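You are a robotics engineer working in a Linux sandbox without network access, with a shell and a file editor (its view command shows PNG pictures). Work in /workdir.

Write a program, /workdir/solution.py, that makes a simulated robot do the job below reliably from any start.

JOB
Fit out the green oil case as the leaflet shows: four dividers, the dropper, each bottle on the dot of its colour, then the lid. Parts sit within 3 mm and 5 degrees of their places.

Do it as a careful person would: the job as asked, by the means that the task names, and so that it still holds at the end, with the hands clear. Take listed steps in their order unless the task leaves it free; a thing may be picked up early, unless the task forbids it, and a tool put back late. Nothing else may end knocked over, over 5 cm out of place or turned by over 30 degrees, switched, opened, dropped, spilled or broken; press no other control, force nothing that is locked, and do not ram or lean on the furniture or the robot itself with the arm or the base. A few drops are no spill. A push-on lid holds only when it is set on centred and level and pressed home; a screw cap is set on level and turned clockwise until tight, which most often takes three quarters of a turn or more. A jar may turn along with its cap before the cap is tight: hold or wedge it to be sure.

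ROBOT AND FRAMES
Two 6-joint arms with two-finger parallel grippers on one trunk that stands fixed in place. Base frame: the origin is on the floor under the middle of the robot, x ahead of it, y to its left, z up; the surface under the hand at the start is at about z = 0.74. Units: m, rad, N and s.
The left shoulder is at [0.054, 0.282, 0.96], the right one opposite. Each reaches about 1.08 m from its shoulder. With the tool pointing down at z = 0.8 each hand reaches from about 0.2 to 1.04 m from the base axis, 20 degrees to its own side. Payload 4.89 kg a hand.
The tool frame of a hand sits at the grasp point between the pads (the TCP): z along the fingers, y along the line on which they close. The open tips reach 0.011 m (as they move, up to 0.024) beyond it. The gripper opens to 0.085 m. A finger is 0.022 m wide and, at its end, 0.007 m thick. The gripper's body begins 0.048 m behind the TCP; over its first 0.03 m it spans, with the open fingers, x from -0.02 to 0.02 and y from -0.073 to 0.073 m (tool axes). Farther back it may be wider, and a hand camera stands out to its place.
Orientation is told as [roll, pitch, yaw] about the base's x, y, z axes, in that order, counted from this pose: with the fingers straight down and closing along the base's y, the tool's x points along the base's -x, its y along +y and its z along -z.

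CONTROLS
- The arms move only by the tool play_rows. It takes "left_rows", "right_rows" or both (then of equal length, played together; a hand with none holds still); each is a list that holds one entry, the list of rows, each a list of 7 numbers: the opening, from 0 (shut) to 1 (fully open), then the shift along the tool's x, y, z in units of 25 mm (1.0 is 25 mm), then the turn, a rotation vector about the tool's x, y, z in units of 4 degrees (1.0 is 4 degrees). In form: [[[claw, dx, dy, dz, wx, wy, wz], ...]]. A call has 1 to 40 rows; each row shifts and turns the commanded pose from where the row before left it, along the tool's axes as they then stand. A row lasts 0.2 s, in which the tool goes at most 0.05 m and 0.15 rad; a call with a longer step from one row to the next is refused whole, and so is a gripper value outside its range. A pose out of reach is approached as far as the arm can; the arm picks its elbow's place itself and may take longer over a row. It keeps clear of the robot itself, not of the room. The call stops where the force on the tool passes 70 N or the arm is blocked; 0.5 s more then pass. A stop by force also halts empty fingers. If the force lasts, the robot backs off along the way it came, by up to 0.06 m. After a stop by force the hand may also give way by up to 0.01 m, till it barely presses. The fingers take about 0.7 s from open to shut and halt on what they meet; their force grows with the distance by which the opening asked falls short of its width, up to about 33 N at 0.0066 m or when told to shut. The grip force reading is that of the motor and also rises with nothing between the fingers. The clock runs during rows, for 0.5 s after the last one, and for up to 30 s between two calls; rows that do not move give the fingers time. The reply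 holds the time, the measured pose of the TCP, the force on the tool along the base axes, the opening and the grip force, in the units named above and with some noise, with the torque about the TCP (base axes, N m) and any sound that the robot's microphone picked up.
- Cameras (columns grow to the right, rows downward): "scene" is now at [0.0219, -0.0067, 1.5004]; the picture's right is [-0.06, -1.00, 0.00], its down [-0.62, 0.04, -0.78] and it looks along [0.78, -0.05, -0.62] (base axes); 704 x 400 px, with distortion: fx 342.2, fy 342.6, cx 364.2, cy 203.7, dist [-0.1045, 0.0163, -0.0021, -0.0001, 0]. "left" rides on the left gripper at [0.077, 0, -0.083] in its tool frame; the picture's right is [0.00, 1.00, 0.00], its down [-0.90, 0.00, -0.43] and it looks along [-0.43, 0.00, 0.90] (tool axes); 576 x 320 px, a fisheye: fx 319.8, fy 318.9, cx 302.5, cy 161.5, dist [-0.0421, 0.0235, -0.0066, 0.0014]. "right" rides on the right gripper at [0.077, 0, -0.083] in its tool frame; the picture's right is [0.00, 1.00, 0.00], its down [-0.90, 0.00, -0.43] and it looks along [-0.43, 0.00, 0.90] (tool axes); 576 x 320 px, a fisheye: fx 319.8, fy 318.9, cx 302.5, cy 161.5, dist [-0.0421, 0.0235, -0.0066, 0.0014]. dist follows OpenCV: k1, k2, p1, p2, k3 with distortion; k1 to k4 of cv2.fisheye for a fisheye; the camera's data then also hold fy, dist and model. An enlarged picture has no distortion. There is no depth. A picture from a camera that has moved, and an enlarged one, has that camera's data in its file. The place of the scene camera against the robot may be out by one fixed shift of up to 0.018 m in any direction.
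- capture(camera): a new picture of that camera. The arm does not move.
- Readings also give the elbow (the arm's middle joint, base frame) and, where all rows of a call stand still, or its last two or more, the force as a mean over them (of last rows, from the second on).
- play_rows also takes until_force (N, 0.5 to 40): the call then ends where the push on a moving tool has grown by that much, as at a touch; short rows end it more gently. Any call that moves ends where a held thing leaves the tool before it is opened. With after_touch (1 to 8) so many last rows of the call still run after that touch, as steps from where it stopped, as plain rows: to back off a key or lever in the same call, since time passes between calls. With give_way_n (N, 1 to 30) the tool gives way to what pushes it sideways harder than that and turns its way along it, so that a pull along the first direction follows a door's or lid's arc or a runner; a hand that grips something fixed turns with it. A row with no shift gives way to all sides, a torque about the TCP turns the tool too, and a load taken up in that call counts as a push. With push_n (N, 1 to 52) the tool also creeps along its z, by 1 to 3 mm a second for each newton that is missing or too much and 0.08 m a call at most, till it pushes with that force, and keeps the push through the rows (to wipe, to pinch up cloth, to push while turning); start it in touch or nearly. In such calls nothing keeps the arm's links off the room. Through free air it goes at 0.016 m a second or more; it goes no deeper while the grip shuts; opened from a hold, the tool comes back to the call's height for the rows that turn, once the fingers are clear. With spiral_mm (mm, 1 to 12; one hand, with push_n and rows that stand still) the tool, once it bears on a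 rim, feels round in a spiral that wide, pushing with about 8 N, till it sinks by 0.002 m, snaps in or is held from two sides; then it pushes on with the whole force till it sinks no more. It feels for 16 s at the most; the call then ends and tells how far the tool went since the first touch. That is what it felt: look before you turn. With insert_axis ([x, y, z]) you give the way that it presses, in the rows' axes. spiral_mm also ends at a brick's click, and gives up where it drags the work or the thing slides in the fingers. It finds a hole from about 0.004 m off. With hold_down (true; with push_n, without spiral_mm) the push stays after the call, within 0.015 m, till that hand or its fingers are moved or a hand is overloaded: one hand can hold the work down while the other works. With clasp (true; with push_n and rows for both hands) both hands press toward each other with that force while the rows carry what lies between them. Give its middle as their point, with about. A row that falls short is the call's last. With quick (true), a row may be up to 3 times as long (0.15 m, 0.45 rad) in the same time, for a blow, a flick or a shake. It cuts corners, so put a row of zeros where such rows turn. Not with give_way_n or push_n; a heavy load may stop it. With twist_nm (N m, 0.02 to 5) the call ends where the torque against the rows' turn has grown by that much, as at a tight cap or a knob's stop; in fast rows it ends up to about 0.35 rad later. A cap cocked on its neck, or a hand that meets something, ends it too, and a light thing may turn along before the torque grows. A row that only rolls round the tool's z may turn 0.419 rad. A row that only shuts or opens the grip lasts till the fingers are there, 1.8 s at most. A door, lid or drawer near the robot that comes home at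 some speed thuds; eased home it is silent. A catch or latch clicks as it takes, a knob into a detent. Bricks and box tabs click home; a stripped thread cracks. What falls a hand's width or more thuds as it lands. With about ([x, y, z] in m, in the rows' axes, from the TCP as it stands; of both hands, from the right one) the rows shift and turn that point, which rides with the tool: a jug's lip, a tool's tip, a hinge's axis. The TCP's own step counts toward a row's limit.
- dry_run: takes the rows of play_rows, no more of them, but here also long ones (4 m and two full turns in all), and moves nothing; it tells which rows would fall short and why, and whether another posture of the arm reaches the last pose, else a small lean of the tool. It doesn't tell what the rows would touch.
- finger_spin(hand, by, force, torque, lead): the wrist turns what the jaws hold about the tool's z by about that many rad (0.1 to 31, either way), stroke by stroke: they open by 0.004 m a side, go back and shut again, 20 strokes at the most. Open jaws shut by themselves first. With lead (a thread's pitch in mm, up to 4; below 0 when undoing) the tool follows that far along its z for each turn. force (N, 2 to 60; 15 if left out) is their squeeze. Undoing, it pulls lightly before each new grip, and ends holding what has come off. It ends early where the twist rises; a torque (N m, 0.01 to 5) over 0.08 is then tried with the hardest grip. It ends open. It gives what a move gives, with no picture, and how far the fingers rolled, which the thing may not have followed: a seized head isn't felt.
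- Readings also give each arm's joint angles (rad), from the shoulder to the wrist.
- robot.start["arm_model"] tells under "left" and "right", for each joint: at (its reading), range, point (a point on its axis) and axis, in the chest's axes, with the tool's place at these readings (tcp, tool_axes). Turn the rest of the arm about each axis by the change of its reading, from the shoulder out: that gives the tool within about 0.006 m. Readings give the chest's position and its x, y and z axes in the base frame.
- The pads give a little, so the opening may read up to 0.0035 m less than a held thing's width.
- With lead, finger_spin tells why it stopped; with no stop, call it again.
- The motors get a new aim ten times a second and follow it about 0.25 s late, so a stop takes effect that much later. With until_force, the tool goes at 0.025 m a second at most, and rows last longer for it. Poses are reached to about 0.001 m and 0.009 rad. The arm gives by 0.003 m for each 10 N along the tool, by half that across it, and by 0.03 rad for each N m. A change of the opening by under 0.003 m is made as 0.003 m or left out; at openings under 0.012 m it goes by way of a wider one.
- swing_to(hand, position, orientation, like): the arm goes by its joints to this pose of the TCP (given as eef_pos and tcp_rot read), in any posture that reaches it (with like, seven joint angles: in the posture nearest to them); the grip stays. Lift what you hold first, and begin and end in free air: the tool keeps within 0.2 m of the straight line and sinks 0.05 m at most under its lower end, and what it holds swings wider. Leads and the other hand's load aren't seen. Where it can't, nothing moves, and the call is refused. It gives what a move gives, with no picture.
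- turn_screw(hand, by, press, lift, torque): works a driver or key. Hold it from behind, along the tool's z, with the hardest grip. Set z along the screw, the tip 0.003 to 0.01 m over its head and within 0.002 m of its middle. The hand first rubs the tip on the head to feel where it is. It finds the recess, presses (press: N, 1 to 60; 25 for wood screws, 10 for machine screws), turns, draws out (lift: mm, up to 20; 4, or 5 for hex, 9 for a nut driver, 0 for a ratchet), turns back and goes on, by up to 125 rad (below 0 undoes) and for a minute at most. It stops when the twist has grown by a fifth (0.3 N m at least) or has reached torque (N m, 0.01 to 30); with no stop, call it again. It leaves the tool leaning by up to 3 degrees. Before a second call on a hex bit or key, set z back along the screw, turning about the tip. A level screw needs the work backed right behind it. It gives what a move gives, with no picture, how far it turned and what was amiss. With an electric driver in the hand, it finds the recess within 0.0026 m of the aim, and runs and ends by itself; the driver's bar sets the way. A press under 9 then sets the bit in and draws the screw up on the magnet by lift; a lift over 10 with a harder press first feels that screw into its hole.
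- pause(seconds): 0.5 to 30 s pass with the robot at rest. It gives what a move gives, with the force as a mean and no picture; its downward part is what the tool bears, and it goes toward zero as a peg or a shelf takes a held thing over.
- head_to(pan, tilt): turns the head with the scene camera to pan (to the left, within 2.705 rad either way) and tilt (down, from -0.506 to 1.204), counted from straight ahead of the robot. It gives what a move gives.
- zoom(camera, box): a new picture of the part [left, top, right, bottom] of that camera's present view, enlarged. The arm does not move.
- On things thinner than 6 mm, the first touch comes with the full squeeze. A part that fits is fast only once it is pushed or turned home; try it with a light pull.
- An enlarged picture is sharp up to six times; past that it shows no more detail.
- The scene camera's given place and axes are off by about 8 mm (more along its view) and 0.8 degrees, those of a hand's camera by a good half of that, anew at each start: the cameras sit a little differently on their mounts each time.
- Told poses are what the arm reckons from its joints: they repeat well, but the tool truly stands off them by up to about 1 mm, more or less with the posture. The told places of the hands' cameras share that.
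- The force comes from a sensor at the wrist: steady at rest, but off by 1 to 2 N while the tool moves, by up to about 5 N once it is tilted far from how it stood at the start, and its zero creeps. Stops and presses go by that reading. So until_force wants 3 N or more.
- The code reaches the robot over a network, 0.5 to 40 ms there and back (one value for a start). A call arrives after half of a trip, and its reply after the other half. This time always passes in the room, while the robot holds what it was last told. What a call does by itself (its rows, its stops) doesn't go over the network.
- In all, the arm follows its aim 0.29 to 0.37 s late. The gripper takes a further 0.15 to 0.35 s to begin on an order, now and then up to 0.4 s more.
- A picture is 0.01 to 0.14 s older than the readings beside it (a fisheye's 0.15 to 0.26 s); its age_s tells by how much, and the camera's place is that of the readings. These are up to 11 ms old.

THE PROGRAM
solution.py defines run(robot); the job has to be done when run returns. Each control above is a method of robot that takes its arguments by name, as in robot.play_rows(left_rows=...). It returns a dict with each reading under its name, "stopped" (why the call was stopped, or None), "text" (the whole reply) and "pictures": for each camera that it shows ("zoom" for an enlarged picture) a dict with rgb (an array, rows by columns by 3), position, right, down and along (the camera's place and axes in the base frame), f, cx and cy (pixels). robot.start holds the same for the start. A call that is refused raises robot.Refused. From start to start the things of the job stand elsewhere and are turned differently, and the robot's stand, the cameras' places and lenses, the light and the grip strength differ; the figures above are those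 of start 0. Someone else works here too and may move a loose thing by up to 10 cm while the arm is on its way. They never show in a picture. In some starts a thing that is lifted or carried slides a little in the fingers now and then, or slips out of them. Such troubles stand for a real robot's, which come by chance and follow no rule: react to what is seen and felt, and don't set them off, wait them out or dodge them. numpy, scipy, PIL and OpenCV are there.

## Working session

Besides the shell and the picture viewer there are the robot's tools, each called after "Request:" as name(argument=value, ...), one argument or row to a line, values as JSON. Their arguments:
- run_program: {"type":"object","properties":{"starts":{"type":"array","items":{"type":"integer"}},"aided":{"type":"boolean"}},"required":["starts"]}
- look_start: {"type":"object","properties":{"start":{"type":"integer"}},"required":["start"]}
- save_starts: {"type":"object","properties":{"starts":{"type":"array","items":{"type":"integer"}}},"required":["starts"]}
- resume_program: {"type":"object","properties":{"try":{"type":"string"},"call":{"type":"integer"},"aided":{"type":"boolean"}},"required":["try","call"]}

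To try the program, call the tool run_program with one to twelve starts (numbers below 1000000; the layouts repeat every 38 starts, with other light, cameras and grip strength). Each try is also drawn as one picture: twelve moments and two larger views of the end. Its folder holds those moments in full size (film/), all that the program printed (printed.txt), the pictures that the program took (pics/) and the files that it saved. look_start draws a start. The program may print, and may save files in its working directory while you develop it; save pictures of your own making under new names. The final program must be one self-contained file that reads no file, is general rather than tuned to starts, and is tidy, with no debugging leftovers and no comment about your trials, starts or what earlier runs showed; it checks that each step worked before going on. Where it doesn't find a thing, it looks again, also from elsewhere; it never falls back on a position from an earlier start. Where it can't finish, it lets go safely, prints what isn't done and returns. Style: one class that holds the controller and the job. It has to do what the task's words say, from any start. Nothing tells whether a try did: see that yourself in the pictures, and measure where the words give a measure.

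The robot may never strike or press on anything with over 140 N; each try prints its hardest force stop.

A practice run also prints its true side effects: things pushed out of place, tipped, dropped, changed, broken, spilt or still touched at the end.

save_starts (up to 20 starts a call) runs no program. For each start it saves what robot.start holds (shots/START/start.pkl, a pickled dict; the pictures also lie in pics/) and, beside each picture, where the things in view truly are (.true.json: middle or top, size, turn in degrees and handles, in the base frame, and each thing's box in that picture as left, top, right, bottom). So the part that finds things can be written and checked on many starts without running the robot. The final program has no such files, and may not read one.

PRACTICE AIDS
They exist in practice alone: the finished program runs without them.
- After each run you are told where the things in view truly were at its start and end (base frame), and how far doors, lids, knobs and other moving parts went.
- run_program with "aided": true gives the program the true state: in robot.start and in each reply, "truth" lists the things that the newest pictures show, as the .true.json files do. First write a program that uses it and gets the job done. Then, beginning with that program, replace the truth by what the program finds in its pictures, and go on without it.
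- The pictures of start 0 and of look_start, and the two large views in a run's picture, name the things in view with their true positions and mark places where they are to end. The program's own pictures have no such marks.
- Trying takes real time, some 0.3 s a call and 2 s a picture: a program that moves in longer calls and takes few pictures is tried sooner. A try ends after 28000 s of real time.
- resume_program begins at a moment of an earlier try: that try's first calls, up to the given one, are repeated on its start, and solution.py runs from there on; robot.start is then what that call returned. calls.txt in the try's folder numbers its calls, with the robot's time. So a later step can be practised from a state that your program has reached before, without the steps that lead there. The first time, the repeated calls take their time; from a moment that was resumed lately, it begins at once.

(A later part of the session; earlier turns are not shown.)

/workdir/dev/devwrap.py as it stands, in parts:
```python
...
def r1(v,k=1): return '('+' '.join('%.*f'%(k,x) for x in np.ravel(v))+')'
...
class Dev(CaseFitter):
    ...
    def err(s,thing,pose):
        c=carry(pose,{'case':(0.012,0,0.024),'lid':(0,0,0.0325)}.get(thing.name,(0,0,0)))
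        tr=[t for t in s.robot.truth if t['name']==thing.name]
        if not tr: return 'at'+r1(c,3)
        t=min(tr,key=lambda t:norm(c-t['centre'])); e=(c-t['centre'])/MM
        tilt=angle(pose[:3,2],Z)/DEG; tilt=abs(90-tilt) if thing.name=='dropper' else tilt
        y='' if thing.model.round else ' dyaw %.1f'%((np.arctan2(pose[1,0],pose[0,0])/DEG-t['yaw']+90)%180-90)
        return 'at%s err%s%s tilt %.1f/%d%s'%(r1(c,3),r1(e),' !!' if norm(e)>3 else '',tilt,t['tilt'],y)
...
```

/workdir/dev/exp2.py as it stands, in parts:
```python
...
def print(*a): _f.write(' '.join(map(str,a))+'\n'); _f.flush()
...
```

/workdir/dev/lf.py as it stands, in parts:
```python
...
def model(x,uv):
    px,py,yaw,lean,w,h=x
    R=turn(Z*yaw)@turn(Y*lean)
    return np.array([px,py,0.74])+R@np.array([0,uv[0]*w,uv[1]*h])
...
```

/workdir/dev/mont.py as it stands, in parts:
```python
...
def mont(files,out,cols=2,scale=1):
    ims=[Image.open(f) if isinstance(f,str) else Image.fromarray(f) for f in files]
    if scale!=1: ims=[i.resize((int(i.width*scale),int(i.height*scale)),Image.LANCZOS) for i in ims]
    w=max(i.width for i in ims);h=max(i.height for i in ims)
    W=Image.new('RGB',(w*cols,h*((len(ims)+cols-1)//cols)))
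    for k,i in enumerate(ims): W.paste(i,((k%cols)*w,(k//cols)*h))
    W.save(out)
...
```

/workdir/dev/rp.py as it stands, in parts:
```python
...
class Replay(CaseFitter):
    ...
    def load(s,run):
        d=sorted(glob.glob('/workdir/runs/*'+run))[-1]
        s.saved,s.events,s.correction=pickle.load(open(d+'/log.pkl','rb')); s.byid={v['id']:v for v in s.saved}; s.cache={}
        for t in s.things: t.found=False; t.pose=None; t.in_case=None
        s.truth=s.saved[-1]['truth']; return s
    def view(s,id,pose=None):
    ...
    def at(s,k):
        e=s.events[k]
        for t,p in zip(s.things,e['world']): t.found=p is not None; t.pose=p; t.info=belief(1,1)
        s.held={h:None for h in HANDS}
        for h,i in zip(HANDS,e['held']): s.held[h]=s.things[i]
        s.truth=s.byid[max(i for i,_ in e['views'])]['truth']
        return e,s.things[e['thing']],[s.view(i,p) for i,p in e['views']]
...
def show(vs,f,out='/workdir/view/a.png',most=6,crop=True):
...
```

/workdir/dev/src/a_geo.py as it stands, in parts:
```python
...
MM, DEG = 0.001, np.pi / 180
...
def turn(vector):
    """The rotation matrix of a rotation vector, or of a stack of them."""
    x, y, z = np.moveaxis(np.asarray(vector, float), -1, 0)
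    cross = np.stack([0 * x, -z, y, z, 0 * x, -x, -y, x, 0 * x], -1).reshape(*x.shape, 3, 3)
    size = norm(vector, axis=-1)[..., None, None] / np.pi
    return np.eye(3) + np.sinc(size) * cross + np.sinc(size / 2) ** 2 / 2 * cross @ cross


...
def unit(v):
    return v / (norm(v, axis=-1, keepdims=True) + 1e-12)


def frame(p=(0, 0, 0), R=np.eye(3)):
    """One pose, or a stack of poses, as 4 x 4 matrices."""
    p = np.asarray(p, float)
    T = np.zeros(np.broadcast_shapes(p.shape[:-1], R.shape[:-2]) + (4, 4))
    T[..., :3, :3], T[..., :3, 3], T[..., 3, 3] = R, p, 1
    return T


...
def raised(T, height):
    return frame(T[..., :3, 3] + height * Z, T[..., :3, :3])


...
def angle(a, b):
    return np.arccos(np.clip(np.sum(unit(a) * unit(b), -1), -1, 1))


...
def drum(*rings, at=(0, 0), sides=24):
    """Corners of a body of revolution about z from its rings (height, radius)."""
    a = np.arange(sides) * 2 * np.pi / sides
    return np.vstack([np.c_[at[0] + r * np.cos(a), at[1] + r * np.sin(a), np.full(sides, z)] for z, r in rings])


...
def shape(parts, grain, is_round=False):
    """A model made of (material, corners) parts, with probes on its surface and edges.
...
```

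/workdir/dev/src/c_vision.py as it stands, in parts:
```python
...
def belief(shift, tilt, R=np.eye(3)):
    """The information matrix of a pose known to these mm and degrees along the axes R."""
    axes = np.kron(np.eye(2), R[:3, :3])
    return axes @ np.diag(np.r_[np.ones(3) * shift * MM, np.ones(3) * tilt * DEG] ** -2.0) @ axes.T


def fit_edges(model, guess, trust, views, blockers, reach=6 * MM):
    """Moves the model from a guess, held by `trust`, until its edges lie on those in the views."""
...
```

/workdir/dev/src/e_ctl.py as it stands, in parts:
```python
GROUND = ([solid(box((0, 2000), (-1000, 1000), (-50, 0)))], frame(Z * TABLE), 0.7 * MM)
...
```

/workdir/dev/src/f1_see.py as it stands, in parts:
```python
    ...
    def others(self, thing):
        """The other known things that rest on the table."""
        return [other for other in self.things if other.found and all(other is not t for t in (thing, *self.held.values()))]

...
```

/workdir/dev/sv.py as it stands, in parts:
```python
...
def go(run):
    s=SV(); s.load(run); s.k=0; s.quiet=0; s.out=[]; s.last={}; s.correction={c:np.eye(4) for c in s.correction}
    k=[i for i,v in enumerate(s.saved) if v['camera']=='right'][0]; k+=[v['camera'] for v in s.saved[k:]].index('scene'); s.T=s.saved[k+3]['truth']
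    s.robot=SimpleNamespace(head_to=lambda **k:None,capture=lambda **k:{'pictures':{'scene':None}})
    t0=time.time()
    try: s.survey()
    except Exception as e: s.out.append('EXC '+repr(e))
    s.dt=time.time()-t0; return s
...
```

View /workdir/view/a.png

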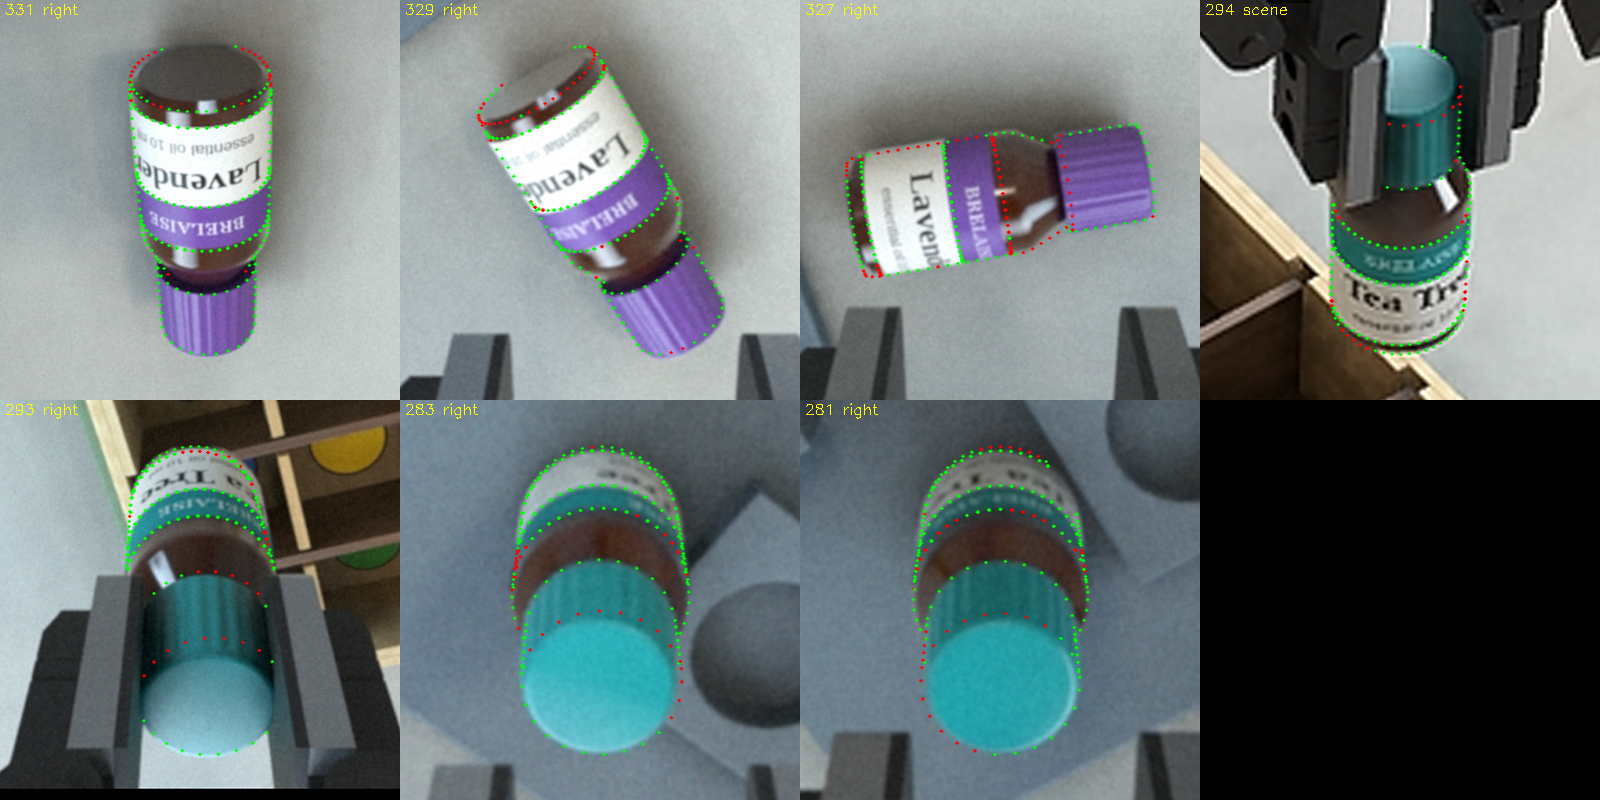

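```bash
cd /workdir/dev; cat > prof.py <<'E'
from sv import *
import os
if not os.path.exists('c014.pkl'): pickle.dump(go('014_start0').correction,open('c014.pkl','wb'))
s=Replay().load('014_start0'); s.correction=pickle.load(open('c014.pkl','rb'))
names='rb hb l0 l1 l2 s0 s1 r1 s2 r2 c0 rc ct rt top R bot'.split()
P=dict(rb=11.5,hb=-28.5,l0=-26.5,l1=-10,l2=0,s0=3.5,s1=8,r1=11.2,s2=13,r2=7.5,c0=13,rc=10,ct=28.6,rt=9.1,top=29.5,R=12.5,bot=-29.5)
def parts(colour,P):
    p=SimpleNamespace(**P)
    return [("glass", drum((p.bot,p.rb),(p.hb,p.R),(p.l0, p.R))), ("label", drum((p.l0, p.R), (p.l1, p.R))),
            (colour, drum((p.l1, p.R), (p.l2, p.R))), ("glass", drum((p.l2, p.R), (p.s0, p.R),(p.s1,p.r1), (p.c0, p.r2))),
            (colour, drum((p.c0, p.rc), (p.ct, p.rc),(p.top,p.rt)))]
ev=[334,338,345,351,359,364,369,373,376,337]
S=[]
for k in ev:
    e,t,vs=s.at(k); vs=[s.view(v.id) for v in vs]; pose=e['pose'].copy(); z=pose[:3,2]
    up=z[2]>0.9; a=Z if up else unit(z*[1,1,0]); R=turn(unit(np.cross(z,a))*angle(z,a))@pose[:3,:3]
    pose=frame((pose[0,3],pose[1,3],0.7775 if up else 0.7525),R)
    S.append([t.name.split()[0],pose,vs,[GROUND]+[(o.model.solids,raised(o.pose,0.0035),0.7*MM) for o in s.others(t) if norm(o.pose[:3,3]-pose[:3,3])<0.2]])
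def score(P,upd=False,free=False):
    m=shape(parts('teal',P),1.2,True); out=[]
    for x in S:
        f=fit_edges(m,x[1],belief(3,3) if free else belief((3,3,0.3),(0.1,0.1,3)),x[2],x[3],3*MM); out.append(f.support)
        if upd: x[1][:2,3]=f.pose[:2,3]
        if free: print(x[0],'%.2f'%f.support,r1((f.pose-x[1])[:3,3]/MM),'tilt %.1f'%(angle(f.pose[:3,2],Z)/DEG))
    return np.mean(out)
if __name__=='__main__':
    score(P,1); best=score(P,1); print(best)
    for d in (0.7,0.4,0.25):
        for n in names:
            if n in('s2','bot'): continue
            for sg in (1,-1):
                ok=False
                while True:
                    Q=dict(P); Q[n]+=sg*d*(0.5 if n in('R','rc') else 1)
                    try: v=score(Q)
                    except Exception: break
                    if v>best+0.0005: best,P,ok=v,Q,True
                    else: break
                if ok: break
        best=score(P,1); print('%.3f'%best,{k:round(v,2) for k,v in P.items()},flush=True)
    score(P,free=True)
E
time python3 prof.py
```

```text
0.657100560214761
0.773 {'rb': 10.8, 'hb': -25.7, 'l0': -25.8, 'l1': -9.3, 'l2': 0, 's0': 3.5, 's1': 5.9, 'r1': 11.2, 's2': 13, 'r2': 6.8, 'c0': 12.3, 'rc': 10, 'ct': 28.6, 'rt': 9.1, 'top': 29.5, 'R': 12.5, 'bot': -29.5}
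0.799 {'rb': 10.8, 'hb': -25.3, 'l0': -25.4, 'l1': -9.3, 'l2': -0.4, 's0': 3.5, 's1': 5.5, 'r1': 11.2, 's2': 13, 'r2': 6.8, 'c0': 12.7, 'rc': 9.8, 'ct': 28.6, 'rt': 8.7, 'top': 29.5, 'R': 12.7, 'bot': -29.5}
0.810 {'rb': 10.8, 'hb': -25.55, 'l0': -25.4, 'l1': -9.3, 'l2': -0.15, 's0': 2.5, 's1': 5.5, 'r1': 11.2, 's2': 13, 'r2': 6.8, 'c0': 12.45, 'rc': 9.8, 'ct': 28.35, 'rt': 8.7, 'top': 29.5, 'R': 12.7, 'bot': -29.5}
teal 0.77 (0.1 0.0 -0.8) tilt 0.1
teal 0.85 (-0.2 0.0 0.3) tilt 0.3
blue 0.78 (0.1 -0.0 -0.8) tilt 0.2
blue 0.82 (-0.3 -0.0 0.8) tilt 0.4
purple 0.82 (-0.0 0.0 -0.5) tilt 89.8
purple 0.86 (0.0 0.3 -0.6) tilt 89.9
purple 0.82 (0.0 -0.0 -0.8) tilt 89.9
purple 0.81 (0.0 -0.0 -1.3) tilt 89.8
purple 0.83 (0.0 -0.1 -0.1) tilt 89.2
yellow 0.77 (0.0 -0.1 -1.2) tilt 0.1
real	1m36.888s
user	2m57.263s
sys	0m3.412s
```

```bash
cd /workdir/dev; cat > prof2.py <<'E'
from sv import *
s=Replay().load('014_start0'); s.correction=pickle.load(open('c014.pkl','rb'))
P=dict(b0=14,rb0=6.3,b1=42,rb=6.3,b2=44.5,r2=4.9,r3=2,c0=2,rc=8,rt=3.3,t1=-38,t2=-46,r4=1.5)
def parts(P):
    p=SimpleNamespace(**P)
    return [("rubber", drum((p.b0, p.rb0), (p.b1, p.rb), (p.b2, p.r2), (46, p.r3))), ("white", drum((p.c0, p.rc), (p.b0, p.rc))),
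            ("tube", drum((p.c0, p.rt), (p.t1, p.rt), (p.t2, p.r4)))]
ev=[k for k,e in enumerate(s.events) if e['name']=='dropper' and k>200 and e['good'] and (e['by']!='loose_fit' or k in(271,321))]
S=[]
for k in ev:
    e,t,vs=s.at(k); vs=[s.view(v.id) for v in vs if v.camera!='scene']; pose=e['pose'].copy()
    S.append([k,pose,vs,[GROUND]+[(o.model.solids,o.pose,0.7*MM) for o in s.others(t) if norm(o.pose[:3,3]-pose[:3,3])<0.2]])
def score(P,upd=False,free=False):
    m=shape(parts(P),1.0,True); out=[]
    for x in S:
        f=fit_edges(m,x[1],belief(3,2),x[2],x[3],4*MM); out.append(f.support)
        if upd: x[1]=f.pose
        if free:
            s.at(x[0]); print(x[0],'%.2f'%f.support,s.err(s.dropper,f.pose)[1]); ims.extend(show(x[2],f,None,2))
    return np.mean(out)
ims=[]
score(P,1); best=score(P,1,1); print(best); ims=[]
for d in (0.8,0.4,0.25):
    for n in P:
        for sg in (1,-1):
            ok=False
            while True:
                Q=dict(P); Q[n]+=sg*d*(0.5 if n[0]=='r' else 1)
                try: v=score(Q)
                except Exception: break
                if v>best+0.001: best,P,ok=v,Q,True
                else: break
            if ok: break
    best=score(P,1); print('%.3f'%best,{k:round(v,2) for k,v in P.items()},flush=True)
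score(P,free=True); mont(ims[:8],'/workdir/view/a.png',4)
E
time python3 prof2.py
```

```text
271 0.69 err(-0.1 -0.1 -2.0) tilt 1.6/9
277 0.73 err(-1.2 0.2 0.6) tilt 3.0/9
280 0.70 err(-0.4 -1.0 -0.9) tilt 2.7/9
321 0.83 err(-0.8 1.2 -0.3) tilt 0.1/9
325 0.89 err(-1.5 1.9 1.3) tilt 0.2/9
328 0.00 err(-0.8 0.7 -3.1) !! tilt 1.6/14
330 0.90 err(-1.8 1.1 0.5) tilt 0.1/9
0.6795650654824835
0.670 {'b0': 14, 'rb0': 6.3, 'b1': 42, 'rb': 6.3, 'b2': 44.5, 'r2': 4.9, 'r3': 2, 'c0': 2, 'rc': 8, 'rt': 3.3, 't1': -38, 't2': -46, 'r4': 1.5}
0.684 {'b0': 14, 'rb0': 6.3, 'b1': 42.4, 'rb': 6.5, 'b2': 44.9, 'r2': 4.7, 'r3': 2, 'c0': 2, 'rc': 8, 'rt': 3.3, 't1': -38, 't2': -46, 'r4': 1.5}
0.697 {'b0': 14, 'rb0': 6.3, 'b1': 42.65, 'rb': 6.38, 'b2': 45.15, 'r2': 4.7, 'r3': 2, 'c0': 2, 'rc': 8, 'rt': 3.42, 't1': -38.25, 't2': -46, 'r4': 1.5}
271 0.67 err(0.2 -0.1 -4.9) !! tilt 1.4/9
277 0.73 err(-0.8 0.3 -3.0) !! tilt 2.8/9
280 0.65 err(-1.5 0.2 -4.6) !! tilt 3.6/9
321 0.87 err(-0.8 1.2 -0.6) tilt 0.1/9
325 0.90 err(-1.4 1.7 0.8) tilt 0.3/9
328 0.00 err(-0.8 0.7 -3.1) !! tilt 1.6/14
330 0.92 err(-1.8 1.1 0.2) tilt 0.5/9
real	0m22.158s
user	0m40.289s
sys	0m0.411s
```

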